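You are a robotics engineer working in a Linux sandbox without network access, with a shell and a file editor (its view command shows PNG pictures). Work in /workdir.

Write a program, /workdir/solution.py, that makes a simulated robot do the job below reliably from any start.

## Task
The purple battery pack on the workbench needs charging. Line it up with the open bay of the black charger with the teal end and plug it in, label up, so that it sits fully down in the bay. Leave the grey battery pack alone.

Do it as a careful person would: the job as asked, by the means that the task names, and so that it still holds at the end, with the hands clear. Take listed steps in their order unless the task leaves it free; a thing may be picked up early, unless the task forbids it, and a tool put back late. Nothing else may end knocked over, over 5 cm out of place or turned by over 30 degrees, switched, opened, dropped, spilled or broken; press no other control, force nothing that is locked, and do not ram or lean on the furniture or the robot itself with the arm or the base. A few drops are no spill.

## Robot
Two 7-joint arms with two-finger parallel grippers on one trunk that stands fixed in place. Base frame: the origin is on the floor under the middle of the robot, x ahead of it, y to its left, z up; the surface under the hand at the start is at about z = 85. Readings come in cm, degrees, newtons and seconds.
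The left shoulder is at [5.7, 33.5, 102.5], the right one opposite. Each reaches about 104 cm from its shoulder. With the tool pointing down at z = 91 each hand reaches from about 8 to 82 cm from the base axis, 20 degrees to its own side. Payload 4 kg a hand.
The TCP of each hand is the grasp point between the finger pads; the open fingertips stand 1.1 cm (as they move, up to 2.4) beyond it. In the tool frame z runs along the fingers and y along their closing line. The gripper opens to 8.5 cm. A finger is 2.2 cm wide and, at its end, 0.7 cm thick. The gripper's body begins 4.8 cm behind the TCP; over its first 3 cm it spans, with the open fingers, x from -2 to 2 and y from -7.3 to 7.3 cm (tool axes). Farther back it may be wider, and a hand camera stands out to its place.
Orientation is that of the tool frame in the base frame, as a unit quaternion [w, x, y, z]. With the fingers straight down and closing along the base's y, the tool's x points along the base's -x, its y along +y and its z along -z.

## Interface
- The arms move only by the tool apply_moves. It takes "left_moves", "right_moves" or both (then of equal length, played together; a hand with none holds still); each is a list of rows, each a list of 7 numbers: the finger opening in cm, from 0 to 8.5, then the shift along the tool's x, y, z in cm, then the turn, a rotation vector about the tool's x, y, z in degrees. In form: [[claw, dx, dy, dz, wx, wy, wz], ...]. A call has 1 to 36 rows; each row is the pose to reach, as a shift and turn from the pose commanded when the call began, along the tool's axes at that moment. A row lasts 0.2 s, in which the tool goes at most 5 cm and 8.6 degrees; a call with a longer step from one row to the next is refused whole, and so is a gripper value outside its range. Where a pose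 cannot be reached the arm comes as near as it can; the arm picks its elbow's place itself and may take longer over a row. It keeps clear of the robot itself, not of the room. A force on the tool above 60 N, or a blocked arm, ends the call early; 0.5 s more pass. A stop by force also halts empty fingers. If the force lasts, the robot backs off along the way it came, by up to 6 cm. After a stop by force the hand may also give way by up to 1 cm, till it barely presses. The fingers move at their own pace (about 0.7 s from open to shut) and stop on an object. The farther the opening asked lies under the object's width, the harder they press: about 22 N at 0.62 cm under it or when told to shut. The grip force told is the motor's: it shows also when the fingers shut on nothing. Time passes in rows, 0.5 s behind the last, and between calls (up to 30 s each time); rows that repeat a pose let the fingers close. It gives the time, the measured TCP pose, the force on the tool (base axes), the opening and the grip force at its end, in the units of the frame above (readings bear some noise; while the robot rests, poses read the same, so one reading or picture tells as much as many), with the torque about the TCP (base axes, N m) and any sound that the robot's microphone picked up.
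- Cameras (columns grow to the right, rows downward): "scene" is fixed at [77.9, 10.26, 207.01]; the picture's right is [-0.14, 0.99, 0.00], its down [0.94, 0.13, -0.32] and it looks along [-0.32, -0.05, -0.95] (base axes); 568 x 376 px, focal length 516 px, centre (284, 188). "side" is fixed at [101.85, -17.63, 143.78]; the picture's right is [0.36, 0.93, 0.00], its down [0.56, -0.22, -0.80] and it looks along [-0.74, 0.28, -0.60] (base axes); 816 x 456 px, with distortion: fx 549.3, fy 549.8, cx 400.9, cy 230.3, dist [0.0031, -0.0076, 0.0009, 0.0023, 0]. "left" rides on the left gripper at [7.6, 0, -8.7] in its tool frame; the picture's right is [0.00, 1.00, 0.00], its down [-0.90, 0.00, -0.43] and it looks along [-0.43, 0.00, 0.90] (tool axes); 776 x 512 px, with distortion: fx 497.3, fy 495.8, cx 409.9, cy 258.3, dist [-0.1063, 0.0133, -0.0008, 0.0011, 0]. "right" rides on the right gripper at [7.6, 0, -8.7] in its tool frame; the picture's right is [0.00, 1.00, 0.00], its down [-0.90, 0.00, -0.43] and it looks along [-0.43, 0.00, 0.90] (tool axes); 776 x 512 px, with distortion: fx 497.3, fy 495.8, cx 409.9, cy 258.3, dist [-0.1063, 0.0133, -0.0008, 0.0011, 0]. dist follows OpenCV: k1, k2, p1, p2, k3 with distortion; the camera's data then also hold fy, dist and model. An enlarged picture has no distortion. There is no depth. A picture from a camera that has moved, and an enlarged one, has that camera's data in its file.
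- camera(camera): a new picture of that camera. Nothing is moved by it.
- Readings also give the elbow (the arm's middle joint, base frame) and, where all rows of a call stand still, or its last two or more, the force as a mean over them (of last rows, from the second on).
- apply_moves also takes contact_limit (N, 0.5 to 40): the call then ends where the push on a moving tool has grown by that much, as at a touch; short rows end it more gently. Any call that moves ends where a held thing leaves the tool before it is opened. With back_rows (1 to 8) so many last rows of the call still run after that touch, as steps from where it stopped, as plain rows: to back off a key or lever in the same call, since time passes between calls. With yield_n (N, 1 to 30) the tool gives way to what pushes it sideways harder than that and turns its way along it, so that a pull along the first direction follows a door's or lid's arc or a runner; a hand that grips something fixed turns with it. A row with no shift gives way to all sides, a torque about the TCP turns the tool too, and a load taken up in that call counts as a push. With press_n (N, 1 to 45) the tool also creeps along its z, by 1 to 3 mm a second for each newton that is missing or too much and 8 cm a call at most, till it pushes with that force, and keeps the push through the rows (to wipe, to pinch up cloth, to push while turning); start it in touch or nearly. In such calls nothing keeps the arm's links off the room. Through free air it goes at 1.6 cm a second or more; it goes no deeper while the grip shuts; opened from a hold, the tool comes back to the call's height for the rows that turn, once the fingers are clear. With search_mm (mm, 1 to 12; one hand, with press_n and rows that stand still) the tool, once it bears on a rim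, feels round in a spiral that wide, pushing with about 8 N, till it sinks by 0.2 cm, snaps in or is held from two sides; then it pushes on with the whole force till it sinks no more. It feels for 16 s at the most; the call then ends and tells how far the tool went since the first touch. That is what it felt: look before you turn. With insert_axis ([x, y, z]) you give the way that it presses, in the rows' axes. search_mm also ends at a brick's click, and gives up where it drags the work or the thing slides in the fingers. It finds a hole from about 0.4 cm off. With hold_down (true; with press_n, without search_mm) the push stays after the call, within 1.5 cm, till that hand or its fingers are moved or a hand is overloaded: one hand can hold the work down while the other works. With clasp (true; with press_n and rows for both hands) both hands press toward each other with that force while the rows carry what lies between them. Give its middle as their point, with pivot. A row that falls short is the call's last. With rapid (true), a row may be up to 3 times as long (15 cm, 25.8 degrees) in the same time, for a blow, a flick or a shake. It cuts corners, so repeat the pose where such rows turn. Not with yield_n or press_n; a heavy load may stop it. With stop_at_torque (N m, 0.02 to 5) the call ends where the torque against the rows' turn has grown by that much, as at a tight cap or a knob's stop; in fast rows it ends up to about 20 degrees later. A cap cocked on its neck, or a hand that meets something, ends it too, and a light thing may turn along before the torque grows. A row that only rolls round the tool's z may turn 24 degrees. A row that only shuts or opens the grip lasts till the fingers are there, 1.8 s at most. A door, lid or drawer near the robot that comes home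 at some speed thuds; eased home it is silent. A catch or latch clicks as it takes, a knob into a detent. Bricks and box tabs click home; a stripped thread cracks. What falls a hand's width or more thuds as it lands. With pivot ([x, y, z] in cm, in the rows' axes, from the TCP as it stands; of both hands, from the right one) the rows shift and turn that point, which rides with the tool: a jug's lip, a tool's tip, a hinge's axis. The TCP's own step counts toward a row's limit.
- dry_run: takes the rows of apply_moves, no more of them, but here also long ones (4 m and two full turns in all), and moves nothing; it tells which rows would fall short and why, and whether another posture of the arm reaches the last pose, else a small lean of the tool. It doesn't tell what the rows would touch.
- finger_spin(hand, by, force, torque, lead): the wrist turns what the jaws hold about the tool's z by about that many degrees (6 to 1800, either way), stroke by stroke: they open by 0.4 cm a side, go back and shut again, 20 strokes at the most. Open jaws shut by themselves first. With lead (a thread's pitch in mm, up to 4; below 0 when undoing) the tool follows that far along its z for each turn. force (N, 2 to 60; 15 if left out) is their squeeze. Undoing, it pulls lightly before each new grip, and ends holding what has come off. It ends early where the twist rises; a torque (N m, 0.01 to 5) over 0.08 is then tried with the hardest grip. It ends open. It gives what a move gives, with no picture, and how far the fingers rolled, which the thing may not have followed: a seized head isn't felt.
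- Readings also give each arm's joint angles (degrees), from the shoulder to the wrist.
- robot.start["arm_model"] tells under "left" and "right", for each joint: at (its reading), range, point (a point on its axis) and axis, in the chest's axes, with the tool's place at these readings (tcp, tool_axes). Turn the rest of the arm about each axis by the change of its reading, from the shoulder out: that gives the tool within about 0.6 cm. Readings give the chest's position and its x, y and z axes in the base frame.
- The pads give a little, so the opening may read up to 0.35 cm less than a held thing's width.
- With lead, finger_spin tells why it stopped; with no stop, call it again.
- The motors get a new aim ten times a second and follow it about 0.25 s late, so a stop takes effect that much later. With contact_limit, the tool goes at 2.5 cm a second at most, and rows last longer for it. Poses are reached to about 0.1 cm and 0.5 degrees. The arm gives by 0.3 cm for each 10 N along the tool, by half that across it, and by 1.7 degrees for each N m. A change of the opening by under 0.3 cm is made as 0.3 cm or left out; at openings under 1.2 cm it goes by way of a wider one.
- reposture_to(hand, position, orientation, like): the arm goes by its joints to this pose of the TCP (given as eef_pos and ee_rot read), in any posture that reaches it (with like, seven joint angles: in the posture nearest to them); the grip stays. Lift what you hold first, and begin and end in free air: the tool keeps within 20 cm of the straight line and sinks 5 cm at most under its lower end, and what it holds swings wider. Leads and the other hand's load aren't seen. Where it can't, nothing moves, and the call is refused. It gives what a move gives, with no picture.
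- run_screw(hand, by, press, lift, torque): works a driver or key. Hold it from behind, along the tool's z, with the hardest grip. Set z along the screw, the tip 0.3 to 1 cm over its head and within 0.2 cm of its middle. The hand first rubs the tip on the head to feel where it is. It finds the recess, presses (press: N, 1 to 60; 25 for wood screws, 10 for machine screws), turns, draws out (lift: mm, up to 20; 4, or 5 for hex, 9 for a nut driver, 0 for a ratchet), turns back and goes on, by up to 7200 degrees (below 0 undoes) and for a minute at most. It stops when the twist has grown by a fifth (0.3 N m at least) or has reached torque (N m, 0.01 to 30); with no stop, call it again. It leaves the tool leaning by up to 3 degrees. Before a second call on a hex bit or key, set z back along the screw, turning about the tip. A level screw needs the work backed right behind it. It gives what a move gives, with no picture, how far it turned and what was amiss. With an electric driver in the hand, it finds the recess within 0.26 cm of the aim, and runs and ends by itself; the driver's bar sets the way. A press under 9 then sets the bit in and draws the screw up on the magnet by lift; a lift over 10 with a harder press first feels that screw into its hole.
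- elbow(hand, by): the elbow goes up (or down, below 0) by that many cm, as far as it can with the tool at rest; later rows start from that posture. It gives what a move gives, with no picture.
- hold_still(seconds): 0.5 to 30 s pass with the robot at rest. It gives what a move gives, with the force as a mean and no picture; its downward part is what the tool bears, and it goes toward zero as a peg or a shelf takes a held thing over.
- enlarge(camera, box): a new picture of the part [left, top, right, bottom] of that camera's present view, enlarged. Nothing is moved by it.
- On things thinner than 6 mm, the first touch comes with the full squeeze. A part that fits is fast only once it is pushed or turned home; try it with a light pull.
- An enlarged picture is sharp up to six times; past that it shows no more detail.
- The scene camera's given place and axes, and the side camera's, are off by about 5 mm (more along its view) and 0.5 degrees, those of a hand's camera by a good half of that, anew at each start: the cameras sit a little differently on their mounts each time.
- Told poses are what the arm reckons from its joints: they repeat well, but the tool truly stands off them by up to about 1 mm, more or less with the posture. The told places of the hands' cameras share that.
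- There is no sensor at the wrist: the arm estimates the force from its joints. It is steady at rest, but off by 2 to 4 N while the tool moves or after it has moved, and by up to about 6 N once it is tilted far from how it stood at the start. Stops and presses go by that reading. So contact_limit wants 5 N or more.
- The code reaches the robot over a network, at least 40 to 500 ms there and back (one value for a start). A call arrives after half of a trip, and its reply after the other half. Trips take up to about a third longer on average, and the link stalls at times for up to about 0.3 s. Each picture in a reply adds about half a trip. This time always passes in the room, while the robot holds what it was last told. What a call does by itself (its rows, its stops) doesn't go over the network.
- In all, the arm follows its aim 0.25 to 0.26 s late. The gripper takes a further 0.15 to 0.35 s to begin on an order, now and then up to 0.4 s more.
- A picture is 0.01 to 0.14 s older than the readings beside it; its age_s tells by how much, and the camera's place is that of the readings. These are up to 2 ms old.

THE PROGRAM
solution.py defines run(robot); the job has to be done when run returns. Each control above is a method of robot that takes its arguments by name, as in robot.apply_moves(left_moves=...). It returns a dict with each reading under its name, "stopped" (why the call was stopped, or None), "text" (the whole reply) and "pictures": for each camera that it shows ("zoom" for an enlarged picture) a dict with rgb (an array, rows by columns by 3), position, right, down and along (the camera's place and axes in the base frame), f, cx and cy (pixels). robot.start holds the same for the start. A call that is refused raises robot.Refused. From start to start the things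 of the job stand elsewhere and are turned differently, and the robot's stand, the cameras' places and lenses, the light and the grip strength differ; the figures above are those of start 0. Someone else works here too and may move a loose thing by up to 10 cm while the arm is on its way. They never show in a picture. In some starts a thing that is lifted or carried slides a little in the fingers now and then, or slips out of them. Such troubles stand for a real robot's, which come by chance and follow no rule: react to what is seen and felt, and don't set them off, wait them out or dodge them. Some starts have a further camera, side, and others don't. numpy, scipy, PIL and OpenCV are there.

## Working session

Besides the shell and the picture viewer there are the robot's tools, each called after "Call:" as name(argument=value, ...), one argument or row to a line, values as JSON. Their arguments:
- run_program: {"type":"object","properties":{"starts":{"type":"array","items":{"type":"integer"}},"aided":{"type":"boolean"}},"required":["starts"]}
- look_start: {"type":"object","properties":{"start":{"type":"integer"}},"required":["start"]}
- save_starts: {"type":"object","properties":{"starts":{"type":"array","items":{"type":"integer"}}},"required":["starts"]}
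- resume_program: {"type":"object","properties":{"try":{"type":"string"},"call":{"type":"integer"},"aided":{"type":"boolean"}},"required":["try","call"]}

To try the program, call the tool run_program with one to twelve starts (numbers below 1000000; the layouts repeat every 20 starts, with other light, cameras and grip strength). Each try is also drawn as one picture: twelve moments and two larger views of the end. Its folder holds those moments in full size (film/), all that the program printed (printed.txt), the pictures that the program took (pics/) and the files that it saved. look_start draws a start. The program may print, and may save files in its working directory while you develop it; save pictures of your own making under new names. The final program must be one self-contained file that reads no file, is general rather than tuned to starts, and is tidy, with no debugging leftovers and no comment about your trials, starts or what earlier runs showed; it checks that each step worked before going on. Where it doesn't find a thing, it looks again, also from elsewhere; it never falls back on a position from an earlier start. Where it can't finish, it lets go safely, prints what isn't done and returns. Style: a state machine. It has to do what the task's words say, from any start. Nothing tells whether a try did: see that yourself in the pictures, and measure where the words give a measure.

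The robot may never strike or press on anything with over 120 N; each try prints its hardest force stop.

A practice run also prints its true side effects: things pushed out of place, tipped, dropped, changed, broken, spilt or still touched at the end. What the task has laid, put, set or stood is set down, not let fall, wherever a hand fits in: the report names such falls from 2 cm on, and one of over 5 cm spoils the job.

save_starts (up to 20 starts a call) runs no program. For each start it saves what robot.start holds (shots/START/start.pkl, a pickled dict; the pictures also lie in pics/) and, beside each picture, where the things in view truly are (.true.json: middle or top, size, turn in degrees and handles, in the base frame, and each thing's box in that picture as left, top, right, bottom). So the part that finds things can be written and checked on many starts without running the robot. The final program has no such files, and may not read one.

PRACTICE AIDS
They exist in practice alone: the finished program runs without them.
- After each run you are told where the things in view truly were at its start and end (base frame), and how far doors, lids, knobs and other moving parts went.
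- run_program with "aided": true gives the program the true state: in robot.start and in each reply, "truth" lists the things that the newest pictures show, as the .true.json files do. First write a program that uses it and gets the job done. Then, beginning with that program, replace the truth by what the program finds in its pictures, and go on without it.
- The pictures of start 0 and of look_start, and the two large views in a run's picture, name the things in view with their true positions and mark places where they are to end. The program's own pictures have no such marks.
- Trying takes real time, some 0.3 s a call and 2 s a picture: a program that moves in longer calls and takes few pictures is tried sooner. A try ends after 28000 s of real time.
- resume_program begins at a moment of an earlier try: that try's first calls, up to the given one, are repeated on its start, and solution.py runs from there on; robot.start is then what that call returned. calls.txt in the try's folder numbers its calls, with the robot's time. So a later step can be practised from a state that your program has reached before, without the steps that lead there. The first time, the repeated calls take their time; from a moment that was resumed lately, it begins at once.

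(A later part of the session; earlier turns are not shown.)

View /tmp/scene0.png

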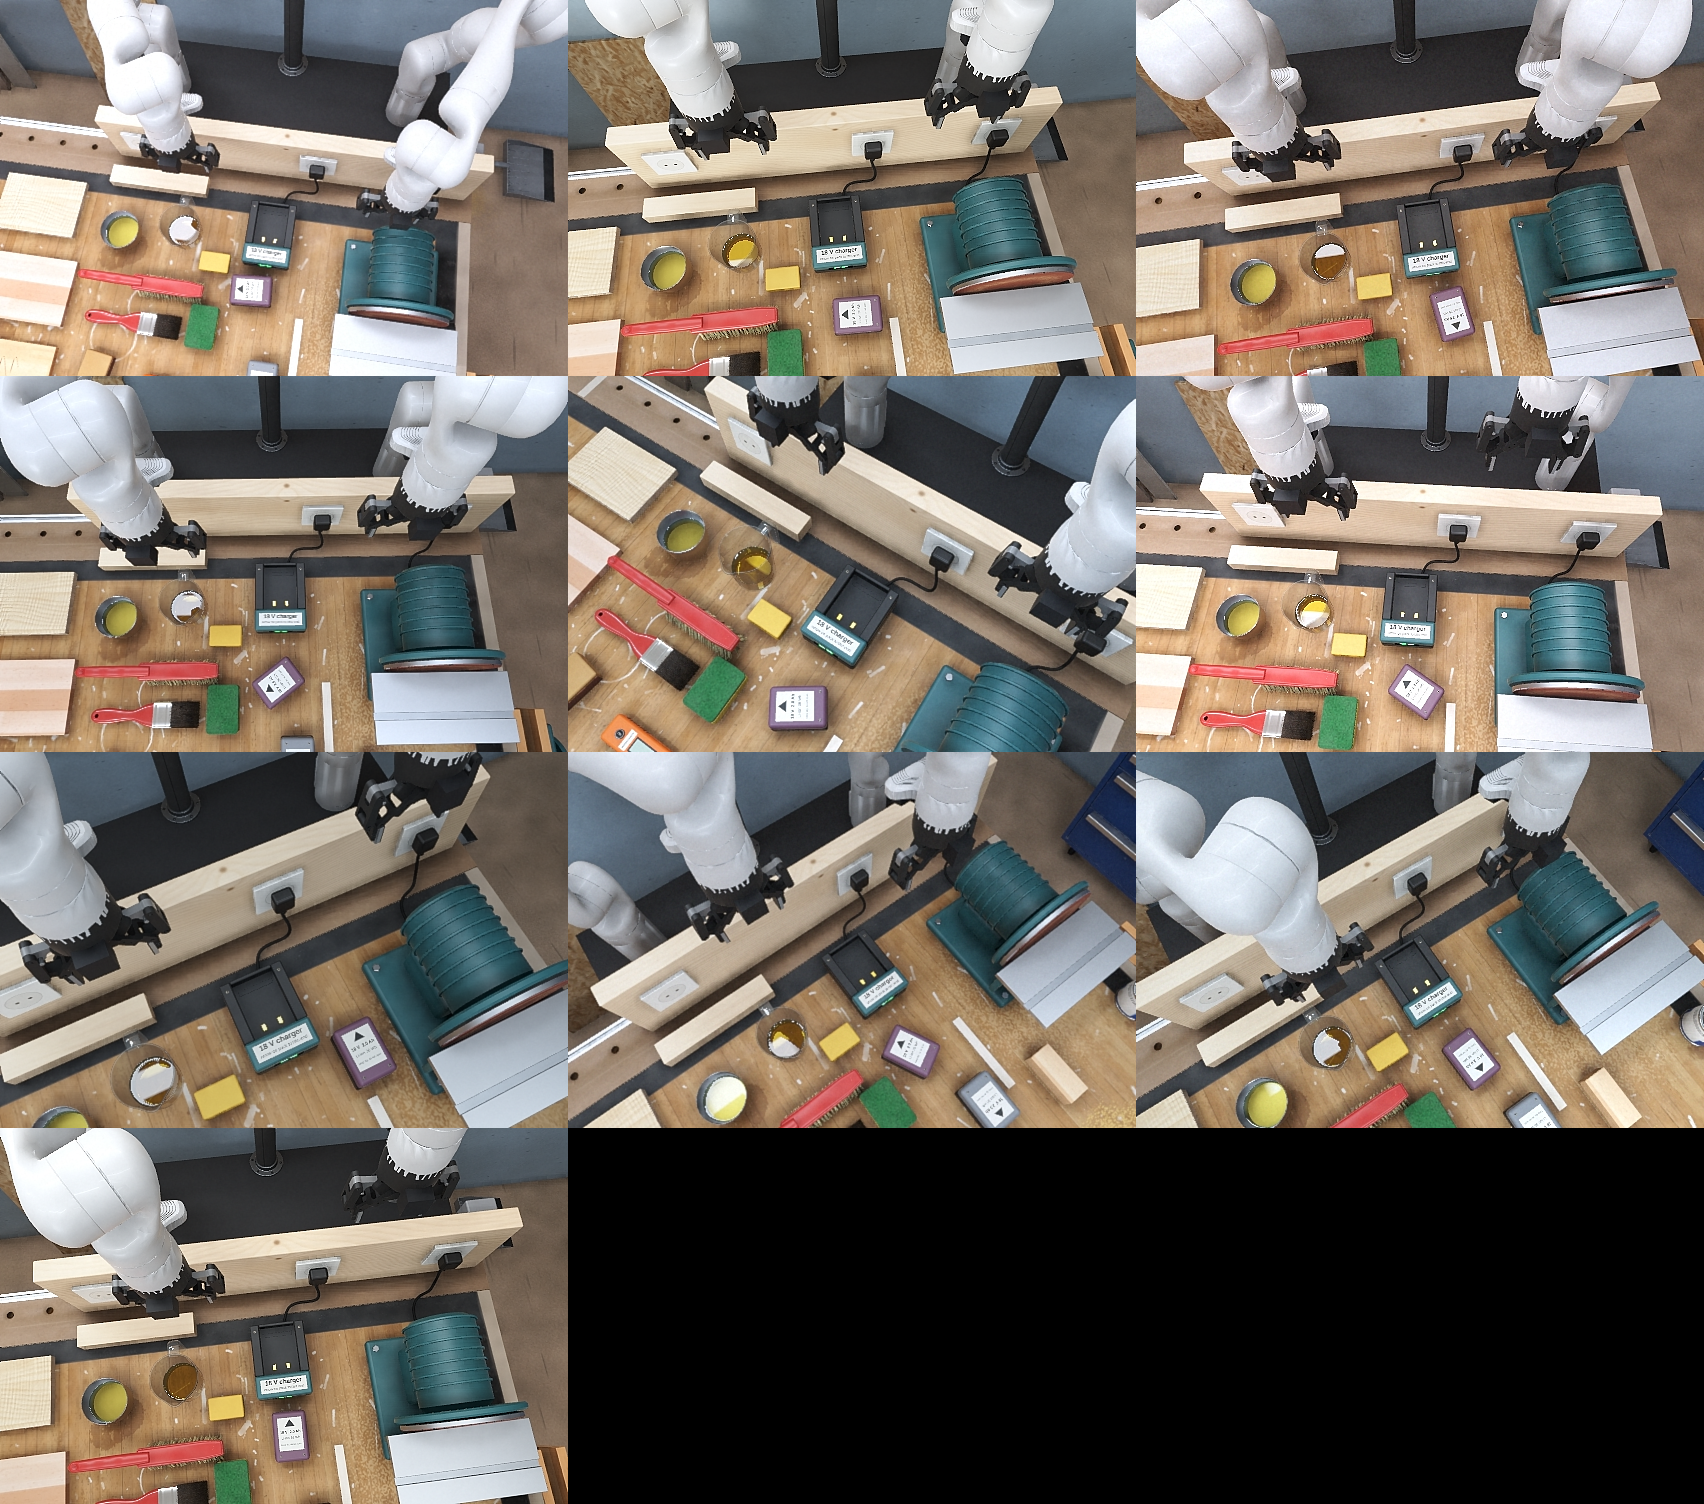

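View /tmp/scene1.png

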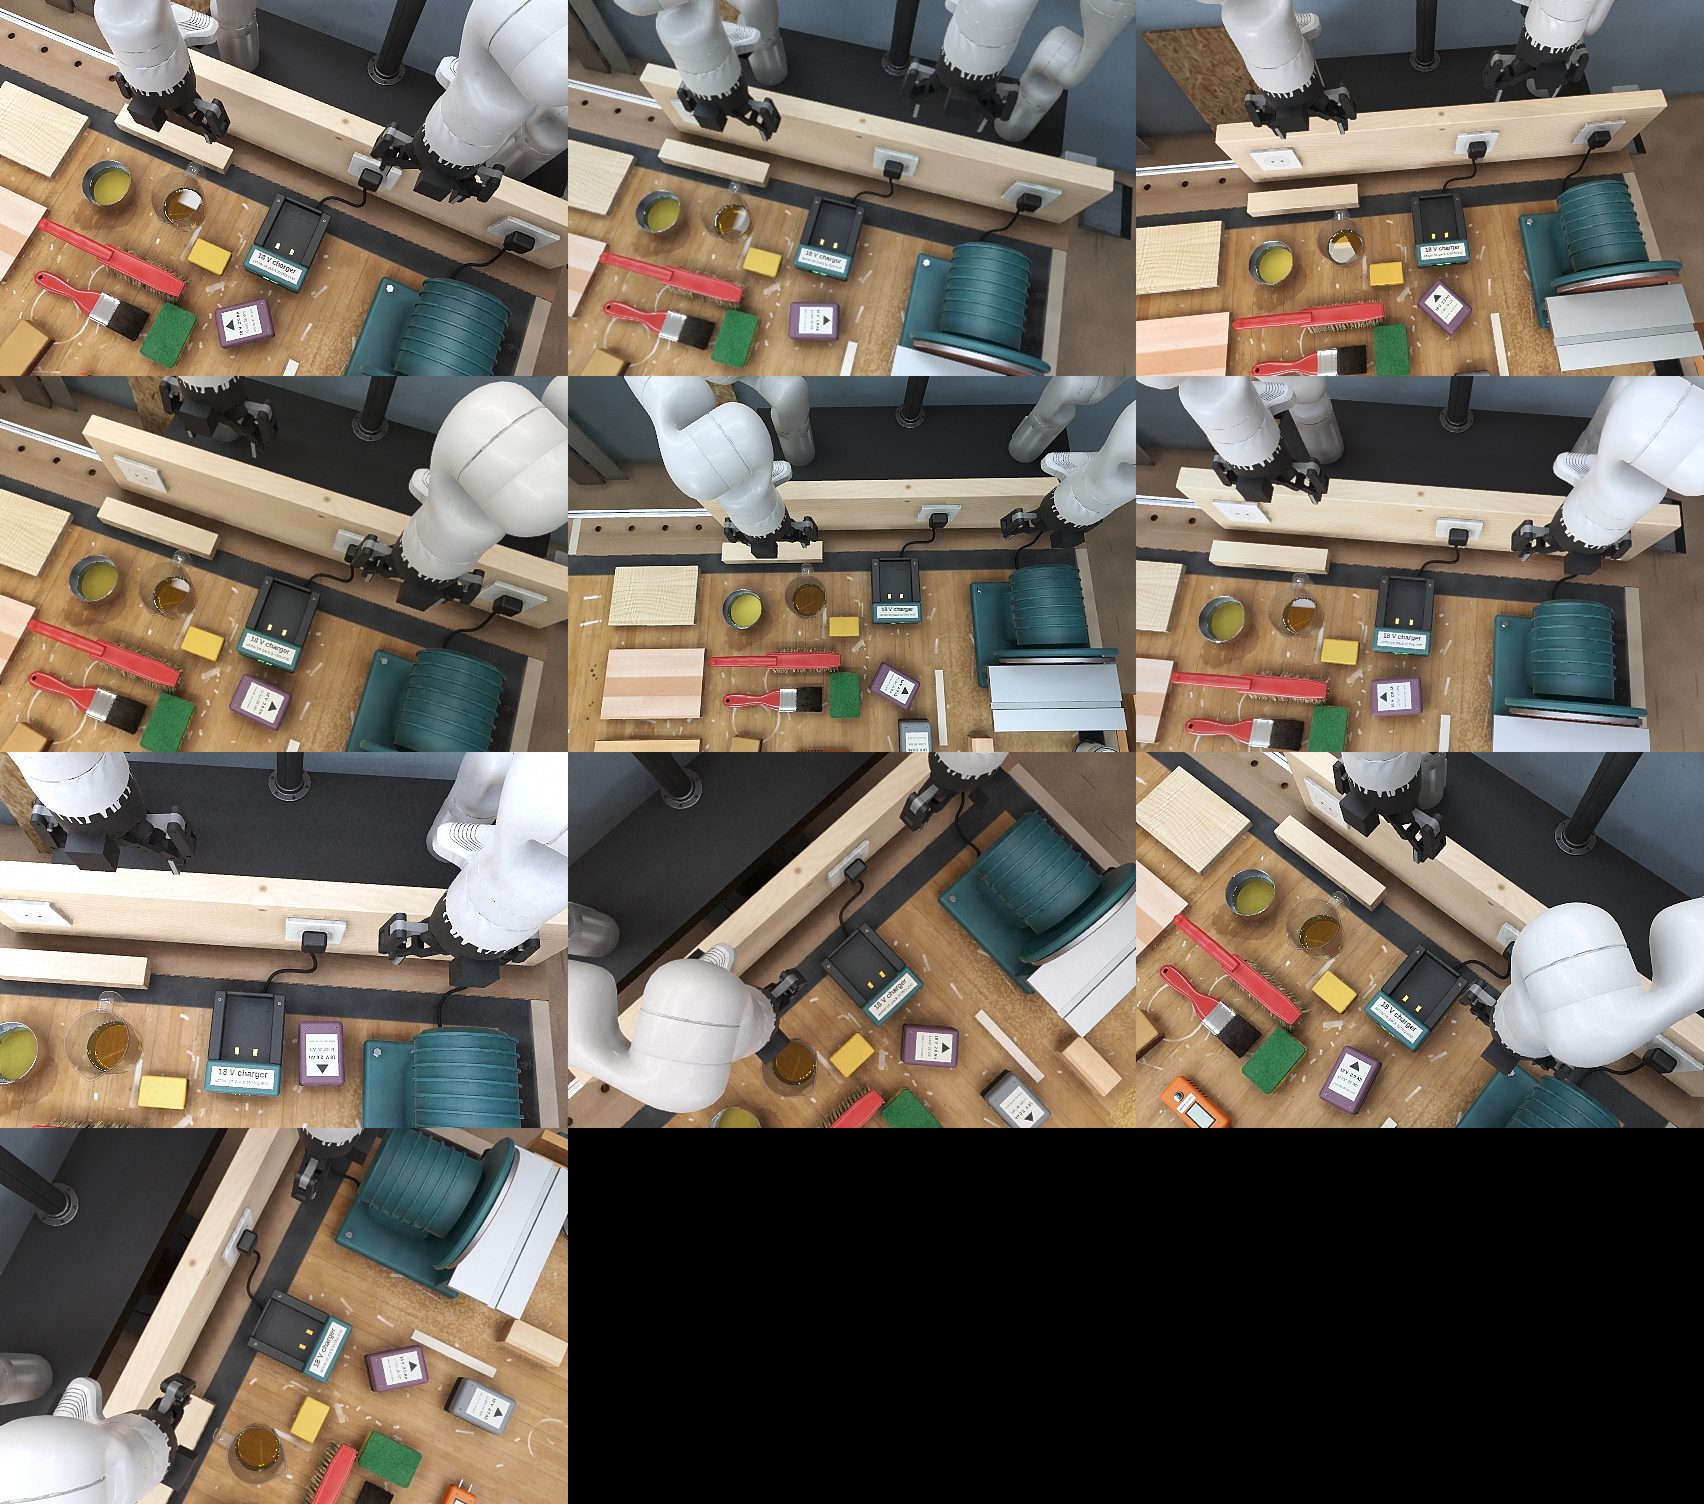

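```bash
cd /workdir; cat > /tmp/l.py <<'E'
import pickle, json, glob
from PIL import Image
W=Image.new('RGB',(400*5,400*4))
for i in range(20):
    th={t['name']:t for t in json.load(open(f'shots/{i}/pics/000_side.true.json'))['things']}
    im=Image.open(f'shots/{i}/pics/000_side.png')
    bs=[th[n]['box'] for n in ('purple battery pack','battery charger') if n in th and 'box' in th[n]]
    if not bs: continue
    l=min(b[0] for b in bs);t=min(b[1] for b in bs);r=max(b[2] for b in bs);b=max(b[3] for b in bs)
    c=((l+r)/2,(t+b)/2);s=max(r-l,b-t)/2+10
    W.paste(im.crop((c[0]-s,c[1]-s,c[0]+s,c[1]+s)).resize((400,400),Image.LANCZOS),((i%5)*400,(i//5)*400))
W.save('/tmp/side.png')
for i in range(20):
    th={}
    for f in glob.glob(f'shots/{i}/pics/*.true.json'):
        for t in json.load(open(f))['things']: th[t['name']]=t
    print(i,[(n,th[n]['centre']) for n in ('disc sander','oil jug','hand brush','battery charger plug','scouring sponge','beeswax block') if n in th])
E
python3 /tmp/l.py
```

```text
0 [('disc sander', [63.5, 31.7, 97.6]), ('oil jug', [51.0, -18.0, 90.5]), ('hand brush', [65.5, -24.9, 88.9]), ('battery charger plug', [35.2, 11.0, 97.0]), ('scouring sponge', [73.0, -10.0, 86.6]), ('beeswax block', [58.0, -10.0, 86.1])]
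1 [('disc sander', [63.5, 26.7, 97.6]), ('oil jug', [51.0, -23.0, 90.5]), ('hand brush', [65.5, -29.9, 88.9]), ('battery charger plug', [35.2, 6.0, 97.0]), ('scouring sponge', [73.0, -15.0, 86.6]), ('beeswax block', [58.0, -15.0, 86.1])]
2 [('disc sander', [63.5, 26.7, 97.6]), ('oil jug', [51.0, -23.0, 90.5]), ('hand brush', [65.5, -29.9, 88.9]), ('battery charger plug', [35.2, 6.0, 97.0]), ('scouring sponge', [73.0, -15.0, 86.6]), ('beeswax block', [58.0, -15.0, 86.1])]
3 [('disc sander', [58.5, 31.7, 97.6]), ('oil jug', [46.0, -18.0, 90.5]), ('hand brush', [60.5, -24.9, 88.9]), ('battery charger plug', [30.2, 11.0, 97.0]), ('scouring sponge', [68.0, -10.0, 86.6]), ('beeswax block', [53.0, -10.0, 86.1])]
4 [('disc sander', [63.5, 21.7, 97.6]), ('oil jug', [51.0, -28.0, 90.5]), ('hand brush', [65.5, -34.9, 88.9]), ('battery charger plug', [35.2, 1.0, 97.0]), ('scouring sponge', [73.0, -20.0, 86.6]), ('beeswax block', [58.0, -20.0, 86.1])]
5 [('disc sander', [63.5, 26.7, 97.6]), ('oil jug', [51.0, -23.0, 90.5]), ('hand brush', [65.5, -29.9, 88.9]), ('battery charger plug', [35.2, 6.0, 97.0]), ('scouring sponge', [73.0, -15.0, 86.6]), ('beeswax block', [58.0, -15.0, 86.1])]
6 [('disc sander', [63.5, 26.7, 97.6]), ('oil jug', [51.0, -23.0, 90.5]), ('hand brush', [65.5, -29.9, 88.9]), ('battery charger plug', [35.2, 6.0, 97.0]), ('scouring sponge', [73.0, -15.0, 86.6]), ('beeswax block', [58.0, -15.0, 86.1])]
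7 [('disc sander', [58.5, 31.6, 97.6]), ('oil jug', [46.0, -18.0, 90.5]), ('hand brush', [60.5, -25.0, 88.9]), ('battery charger plug', [30.2, 11.0, 97.0]), ('scouring sponge', [68.0, -10.0, 86.6]), ('beeswax block', [53.0, -10.0, 86.1])]
8 [('disc sander', [58.5, 26.6, 97.6]), ('oil jug', [46.0, -23.0, 90.5]), ('hand brush', [60.5, -30.0, 88.9]), ('battery charger plug', [30.2, 6.0, 97.0]), ('scouring sponge', [68.0, -15.0, 86.6]), ('beeswax block', [53.0, -15.0, 86.1])]
9 [('disc sander', [63.5, 26.7, 97.6]), ('oil jug', [51.0, -23.0, 90.5]), ('hand brush', [65.5, -29.9, 88.9]), ('battery charger plug', [35.2, 6.0, 97.0]), ('scouring sponge', [73.0, -15.0, 86.6]), ('beeswax block', [58.0, -15.0, 86.1])]
10 [('disc sander', [58.5, 26.7, 97.6]), ('oil jug', [46.0, -23.0, 90.5]), ('hand brush', [60.5, -29.9, 88.9]), ('battery charger plug', [30.2, 6.0, 97.0]), ('scouring sponge', [68.0, -15.0, 86.6]), ('beeswax block', [53.0, -15.0, 86.1])]
11 [('disc sander', [63.5, 26.7, 97.6]), ('oil jug', [51.0, -23.0, 90.5]), ('hand brush', [65.5, -29.9, 88.9]), ('battery charger plug', [35.2, 6.0, 97.0]), ('scouring sponge', [73.0, -15.0, 86.6]), ('beeswax block', [58.0, -15.0, 86.1])]
12 [('disc sander', [63.5, 26.6, 97.6]), ('oil jug', [51.0, -23.0, 90.5]), ('hand brush', [65.5, -30.0, 88.9]), ('battery charger plug', [35.2, 6.0, 97.0]), ('beeswax block', [58.0, -15.0, 86.1])]
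13 [('disc sander', [63.5, 26.6, 97.6]), ('oil jug', [51.0, -23.0, 90.5]), ('hand brush', [65.5, -30.0, 88.9]), ('battery charger plug', [35.2, 6.0, 97.0]), ('beeswax block', [58.0, -15.0, 86.1])]
14 [('disc sander', [63.5, 21.7, 97.6]), ('oil jug', [51.0, -28.0, 90.5]), ('hand brush', [65.5, -34.9, 88.9]), ('battery charger plug', [35.2, 1.0, 97.0]), ('scouring sponge', [73.0, -20.0, 86.6]), ('beeswax block', [58.0, -20.0, 86.1])]
15 [('disc sander', [63.5, 21.7, 97.6]), ('oil jug', [51.0, -28.0, 90.5]), ('hand brush', [65.5, -34.9, 88.9]), ('battery charger plug', [35.2, 1.0, 97.0]), ('beeswax block', [58.0, -20.0, 86.1])]
16 [('disc sander', [63.5, 26.6, 97.6]), ('oil jug', [51.0, -23.0, 90.5]), ('hand brush', [65.5, -30.0, 88.9]), ('battery charger plug', [35.2, 6.0, 97.0]), ('beeswax block', [58.0, -15.0, 86.1])]
17 [('disc sander', [63.5, 31.6, 97.6]), ('oil jug', [51.0, -18.0, 90.5]), ('hand brush', [65.5, -25.0, 88.9]), ('battery charger plug', [35.2, 11.0, 97.0]), ('scouring sponge', [73.0, -10.0, 86.6]), ('beeswax block', [58.0, -10.0, 86.1])]
18 [('disc sander', [58.5, 26.6, 97.6]), ('oil jug', [46.0, -23.0, 90.5]), ('hand brush', [60.5, -30.0, 88.9]), ('battery charger plug', [30.2, 6.0, 97.0]), ('beeswax block', [53.0, -15.0, 86.1])]
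19 [('disc sander', [63.5, 26.6, 97.6]), ('oil jug', [51.0, -23.0, 90.5]), ('hand brush', [65.5, -30.0, 88.9]), ('battery charger plug', [35.2, 6.0, 97.0]), ('scouring sponge', [73.0, -15.0, 86.6]), ('beeswax block', [58.0, -15.0, 86.1])]
```

View /tmp/side.png

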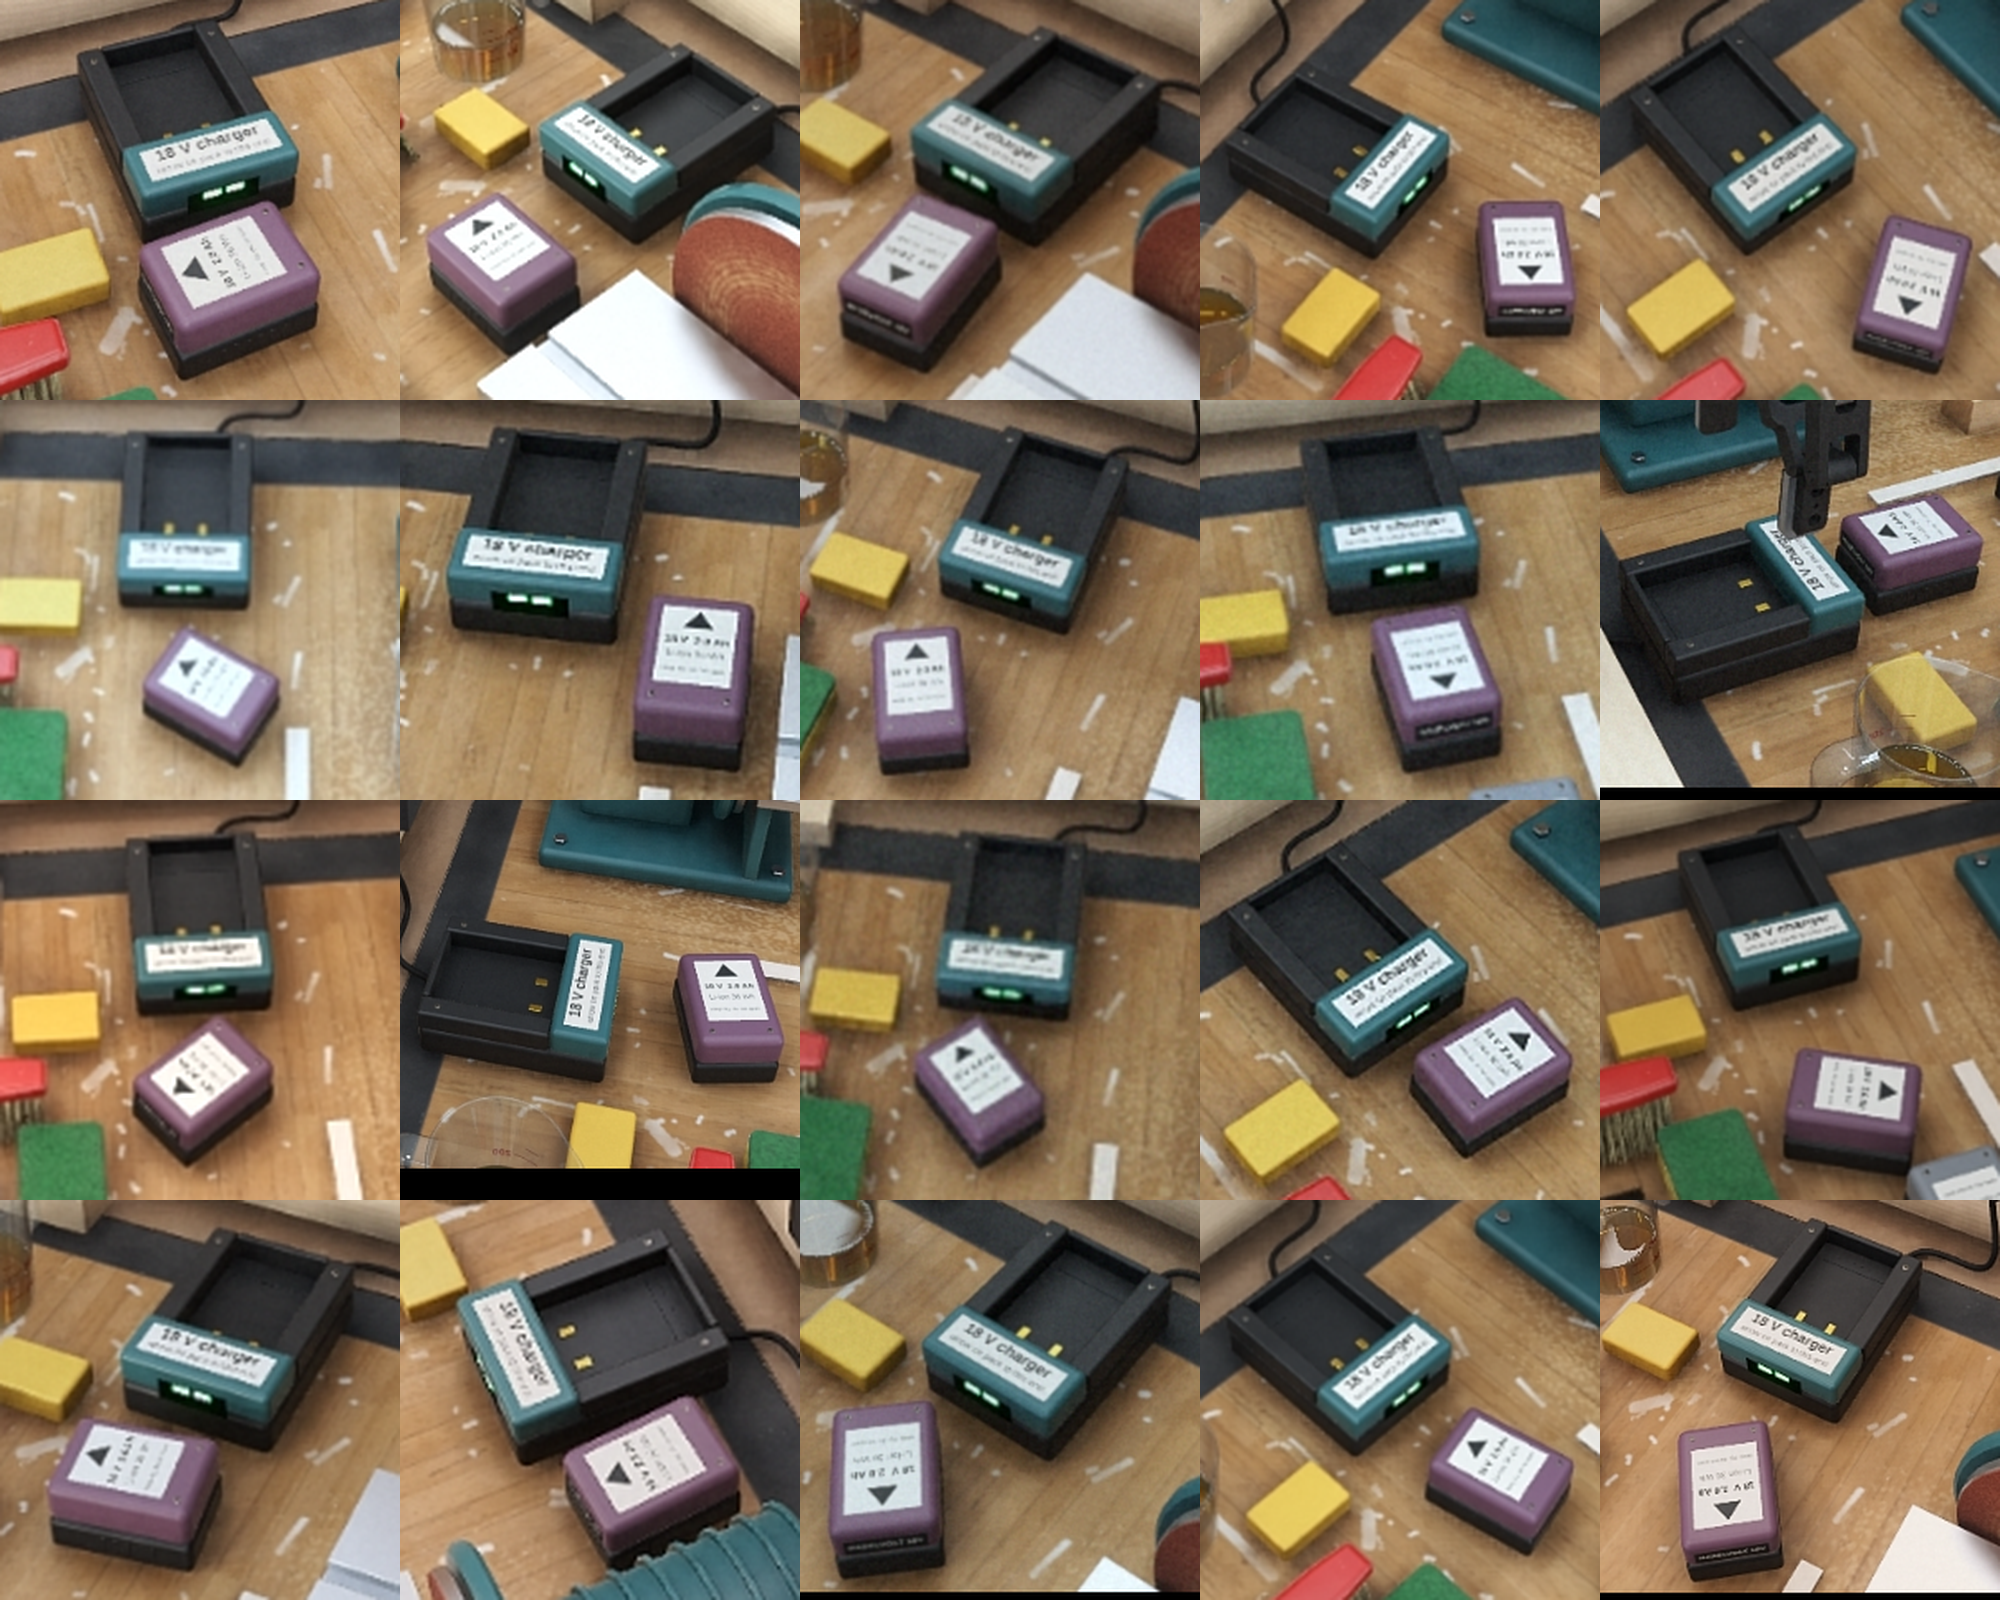

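```bash
cd /workdir; mkdir -p dev; cat > dev/exp1.py <<'E'
import numpy as np, pickle
from scipy.spatial.transform import Rotation as Rot
def down(psi): return Rot.from_euler('z',psi,degrees=True).as_matrix()@np.diag([-1.,1,-1])
class A:
    def __init__(s,robot,h):
        s.r=robot; s.h=h; s.last=robot.start; s.claw=8.5; s.truth={}; s.upd(robot.start); s.log=[]
    def upd(s,rep):
        s.last=rep
        t=rep.get('truth')
        if t:
            if isinstance(t,dict): t=t.get('things',t)
            for x in t: s.truth[x['name']]=x
    def pose(s):
        q=s.last[s.h+'_ee_rot']
        return np.array(s.last[s.h+'_eef_pos']),Rot.from_quat([q[1],q[2],q[3],q[0]]).as_matrix()
    def psi(s):
        R=s.pose()[1]; return np.degrees(np.arctan2(-R[1,0],-R[0,0]))
    def go(s,p,psi,turn=None,step=3.,hold=1,**kw):
        p0,R0=s.pose(); a0=s.psi()
        d=(psi-a0+180)%360-180 if turn is None else turn
        n=int(max(np.linalg.norm(p-p0)/step,abs(d)/8,1))+1
        rows=[]
        for i in range(1,n+1):
            f=i/n
            rows.append([s.claw,*(R0.T@((p-p0)*f)),*Rot.from_matrix(R0.T@down(a0+d*f)).as_rotvec(degrees=True)])
        rows+=[rows[-1]]*hold
        return s.play(rows,**kw)
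    def play(s,rows,**kw):
        rep=s.r.apply_moves(**{s.h+'_moves':[[float(v) for v in r] for r in rows]},**kw); s.upd(rep)
        print('---',kw,list(rep.get('pictures',{})),rep['stopped']); print('\n'.join(l for l in rep['text'].split('\n') if not l.startswith(('left','chest'))))
        return rep
    def look(s,tag,c=None):
        c=c or s.h
        rep=s.r.camera(camera=c); s.upd(rep) if s.h+'_eef_pos' in rep else None
        s.log.append((tag,rep['pictures'],s.pose(),{k:v for k,v in s.truth.items() if 'pack' in k or 'charger' in k}))
        return rep
def run(robot):
    a=A(robot,'right')
    print(type(robot.start['truth']))
    bay=np.array(a.truth['charger bay']['top'])
    a.go(np.array([bay[0]+2,bay[1],104]),0); rep=a.look('c0'); print(rep.keys(),rep['text'])
    a.go(np.array([bay[0]+6,bay[1],96]),0); a.look('c1')
    a.go(np.array([bay[0]+2,bay[1],100]),-90); a.look('c2')
    a.go(np.array([bay[0],bay[1],100]),-180,turn=-90); a.look('c3')
    a.go(np.array([bay[0]+3,bay[1],95]),-180); a.look('c4')
    pk=a.truth['purple battery pack']; p=np.array(pk['centre']); th=pk['yaw']-90
    psi=(th-180-20)%360-340
    print('psi',psi)
    print(robot.dry_run(right_moves=[[8.5,-40,0,0,0,0,0]]))
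    print(robot.dry_run(right_moves=[[8.5,40,0,0,0,0,0],[8.5,0,0,0,0,0,0]]))
    a.go(np.array([p[0],p[1],95]),psi,turn=psi+180); a.look('p0')
    a.go(np.array([p[0],p[1],89.9]),psi); a.look('p1')
    a.claw=0
    a.play([[0,0,0,0,0,0,0]]*3); a.look('p2'); a.look('p2s','side')
    a.go(np.array([p[0],p[1],96.5]),psi); a.look('p3')
    a.go(np.array([bay[0],bay[1],96.5]),-180,turn=-180-psi); a.look('h0')
    a.go(np.array([bay[0],bay[1],96.5]),-180); a.look('h1');a.look('h1s','side')
    a.go(np.array([bay[0],bay[1],91.5]),-180,step=.4,contact_limit=8); a.look('i0'); print(a.truth['purple battery pack'])
    for n in (10,20,30):
        a.play([[0,0,0,0,0,0,0]]*8,press_n=n); a.look('i%d'%n); print(a.truth['purple battery pack'])
    a.look('is','side')
    a.claw=8.5
    a.play([[8.5,0,0,0,0,0,0]]*3); a.look('r0')
    a.go(np.array([bay[0],bay[1],102]),-180); a.look('r1'); print(a.truth['purple battery pack'])
    a.look('rs','side')
    pickle.dump(a.log,open('log.pkl','wb'))
E
cp dev/exp1.py solution.py
```

```text
(no output)
```

Call:
run_program(
  starts=[0],
  aided=true,
)

```text
start 0: the program ran to its end; ended at 52 s after 40 calls; force stops 0; side effects: none; picture: runs/002_start0/film.png
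truly, at the start (base frame, cm): purple battery pack middle [63.6, -0.2, 87.7], turned 4.0 degrees; charger bay top [48.0, 2.0, 88.0], turned 90.0 degrees; disc sander plug middle [35.2, 37.0, 97.0], turned 90.0 degrees; disc sander middle [63.5, 31.7, 97.6], turned 90.0 degrees; sanding disc middle [65.9, 31.0, 99.5], turned to -0.0 degrees (shut 0.0, open 360.0); oil jug middle [51.0, -18.0, 90.5], turned -180.0 degrees; battery charger plug middle [35.2, 11.0, 97.0], turned 90.0 degrees; disc sander cord middle [40.0, 34.8, 87.2]; new deal batten middle [40.0, -27.0, 86.7], turned 90.0 degrees; beeswax block middle [58.0, -10.0, 86.1], turned 90.0 degrees; battery charger cord middle [38.2, 8.3, 87.4]; battery charger middle [50.0, 2.0, 87.7], turned 90.0 degrees; hand brush middle [65.5, -24.9, 88.9], turned 90.0 degrees; oil pot middle [54.0, -33.0, 87.5], turned 90.0 degrees; scouring sponge middle [73.0, -10.0, 86.6]; stirring stick middle [76.0, 11.5, 85.2], turned 90.0 degrees
truly, at the end (base frame, cm): purple battery pack middle [48.1, 2.2, 90.8], turned 90.0 degrees; charger bay top [48.1, 2.0, 88.0], turned 90.0 degrees; battery charger middle [50.0, 2.0, 87.7], turned 90.0 degrees; battery charger plug middle [35.2, 11.0, 97.0], turned 90.0 degrees; battery charger cord middle [38.2, 8.3, 87.4]; disc sander plug middle [35.2, 37.0, 97.0], turned 90.0 degrees; disc sander middle [63.5, 31.7, 97.6], turned 90.0 degrees; beeswax block middle [58.0, -10.0, 86.1], turned 90.0 degrees; sanding disc middle [65.9, 31.0, 99.5], turned to -0.0 degrees (shut 0.0, open 360.0); oil jug middle [51.0, -18.0, 90.5], turned -180.0 degrees; disc sander cord middle [40.0, 34.8, 87.2]; hand brush middle [65.5, -24.9, 88.9], turned 90.0 degrees; scouring sponge middle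 [73.0, -10.0, 86.6]; new deal batten middle [40.0, -27.0, 86.7], turned 90.0 degrees; stirring stick middle [76.0, 11.5, 85.2], turned 90.0 degrees; grey battery pack middle [83.0, 5.0, 87.7], turned 90.0 degrees
truly, parts that move: sanding disc turns from 0 (shut) to 360 (open) degrees: -0 at the start, -0 to -0 on the way, -0 at the end
.8]
right_mean force: [-1.85, -0.35, 5.41]
right_torque: [-0.1, -0.23, 0.03]
right_opening: 6.6
right_finger_force: 21.5
right_joint angles: [44.9, 37.6, 9.6, 74.8, -6.5, 68.3, -34.9]
right_elbow: [24.61, -15.21, 135.8]
right joints allow a turn about the tool's z of: [170.0, -250.0]
{'name': 'purple battery pack', 'centre': [48.0, 2.0, 90.8], 'size': [6.6, 9.3, 5.4], 'yaw': 90.0, 'tilt': 0, 'foot_top_z': [88.1, 93.5]}
--- {'press_n': 20} [] None
clock: 41.3
right_eef_pos: [48.02, 2.05, 93.02]
right_ee_rot: [-0.001, 1.0, 0.0, 0.002]
right_ft_force: [-3.0, -2.1, 16.1]
right_mean force: [-3.7, -2.23, 15.02]
right_torque: [-0.2, -0.13, 0.11]
right_opening: 6.6
right_finger_force: 21.9
right_joint angles: [45.1, 37.4, 9.7, 75.2, -6.3, 67.7, -35.0]
right_elbow: [24.51, -15.22, 135.79]
right joints allow a turn about the tool's z of: [170.0, -250.0]
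{'name': 'purple battery pack', 'centre': [48.0, 2.0, 90.8], 'size': [6.6, 9.3, 5.4], 'yaw': 90.0, 'tilt': 0, 'foot_top_z': [88.1, 93.5]}
--- {'press_n': 30} [] None
clock: 44.3
right_eef_pos: [48.21, 2.17, 92.07]
right_ee_rot: [-0.002, 1.0, 0.0, 0.005]
right_ft_force: [-2.0, -3.4, 25.3]
right_mean force: [-2.97, -3.55, 20.92]
right_torque: [-0.12, -0.04, 0.24]
right_opening: 6.6
right_finger_force: 21.5
right_joint angles: [45.1, 38.0, 9.6, 76.0, -6.3, 66.0, -35.0]
right_elbow: [24.69, -15.0, 135.58]
right joints allow a turn about the tool's z of: [170.0, -250.0]
{'name': 'purple battery pack', 'centre': [48.1, 2.2, 90.8], 'size': [6.6, 9.3, 5.4], 'yaw': 90.0, 'tilt': 0, 'foot_top_z': [88.1, 93.5]}
--- {} [] None
clock: 48.2
right_eef_pos: [48.22, 2.18, 92.08]
right_ee_rot: [-0.002, 1.0, 0.0, 0.004]
right_ft_force: [-0.9, -0.3, 2.3]
right_mean force: [-0.89, -0.2, 1.88]
right_torque: [0.07, -0.2, 0.11]
right_opening: 8.52
right_finger_force: 0.1
right_joint angles: [45.1, 37.9, 9.6, 76.0, -6.2, 66.0, -35.1]
right_elbow: [24.69, -15.0, 135.58]
right joints allow a turn about the tool's z of: [170.0, -250.0]
--- {} [] None
clock: 50.5
right_eef_pos: [47.81, 1.87, 100.27]
right_ee_rot: [0.004, 1.0, 0.0, -0.004]
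right_ft_force: [-0.4, -1.8, 2.2]
right_torque: [0.37, -0.12, 0.08]
right_opening: 8.52
right_finger_force: 0.0
right_joint angles: [44.8, 34.5, 9.7, 66.5, -5.5, 79.9, -35.8]
right_elbow: [23.4, -16.49, 137.08]
right joints allow a turn about the tool's z of: [160.0, -240.0]
{'name': 'purple battery pack', 'centre': [48.1, 2.2, 90.8], 'size': [6.6, 9.3, 5.4], 'yaw': 90.0, 'tilt': 0, 'foot_top_z': [88.1, 93.5]}
```

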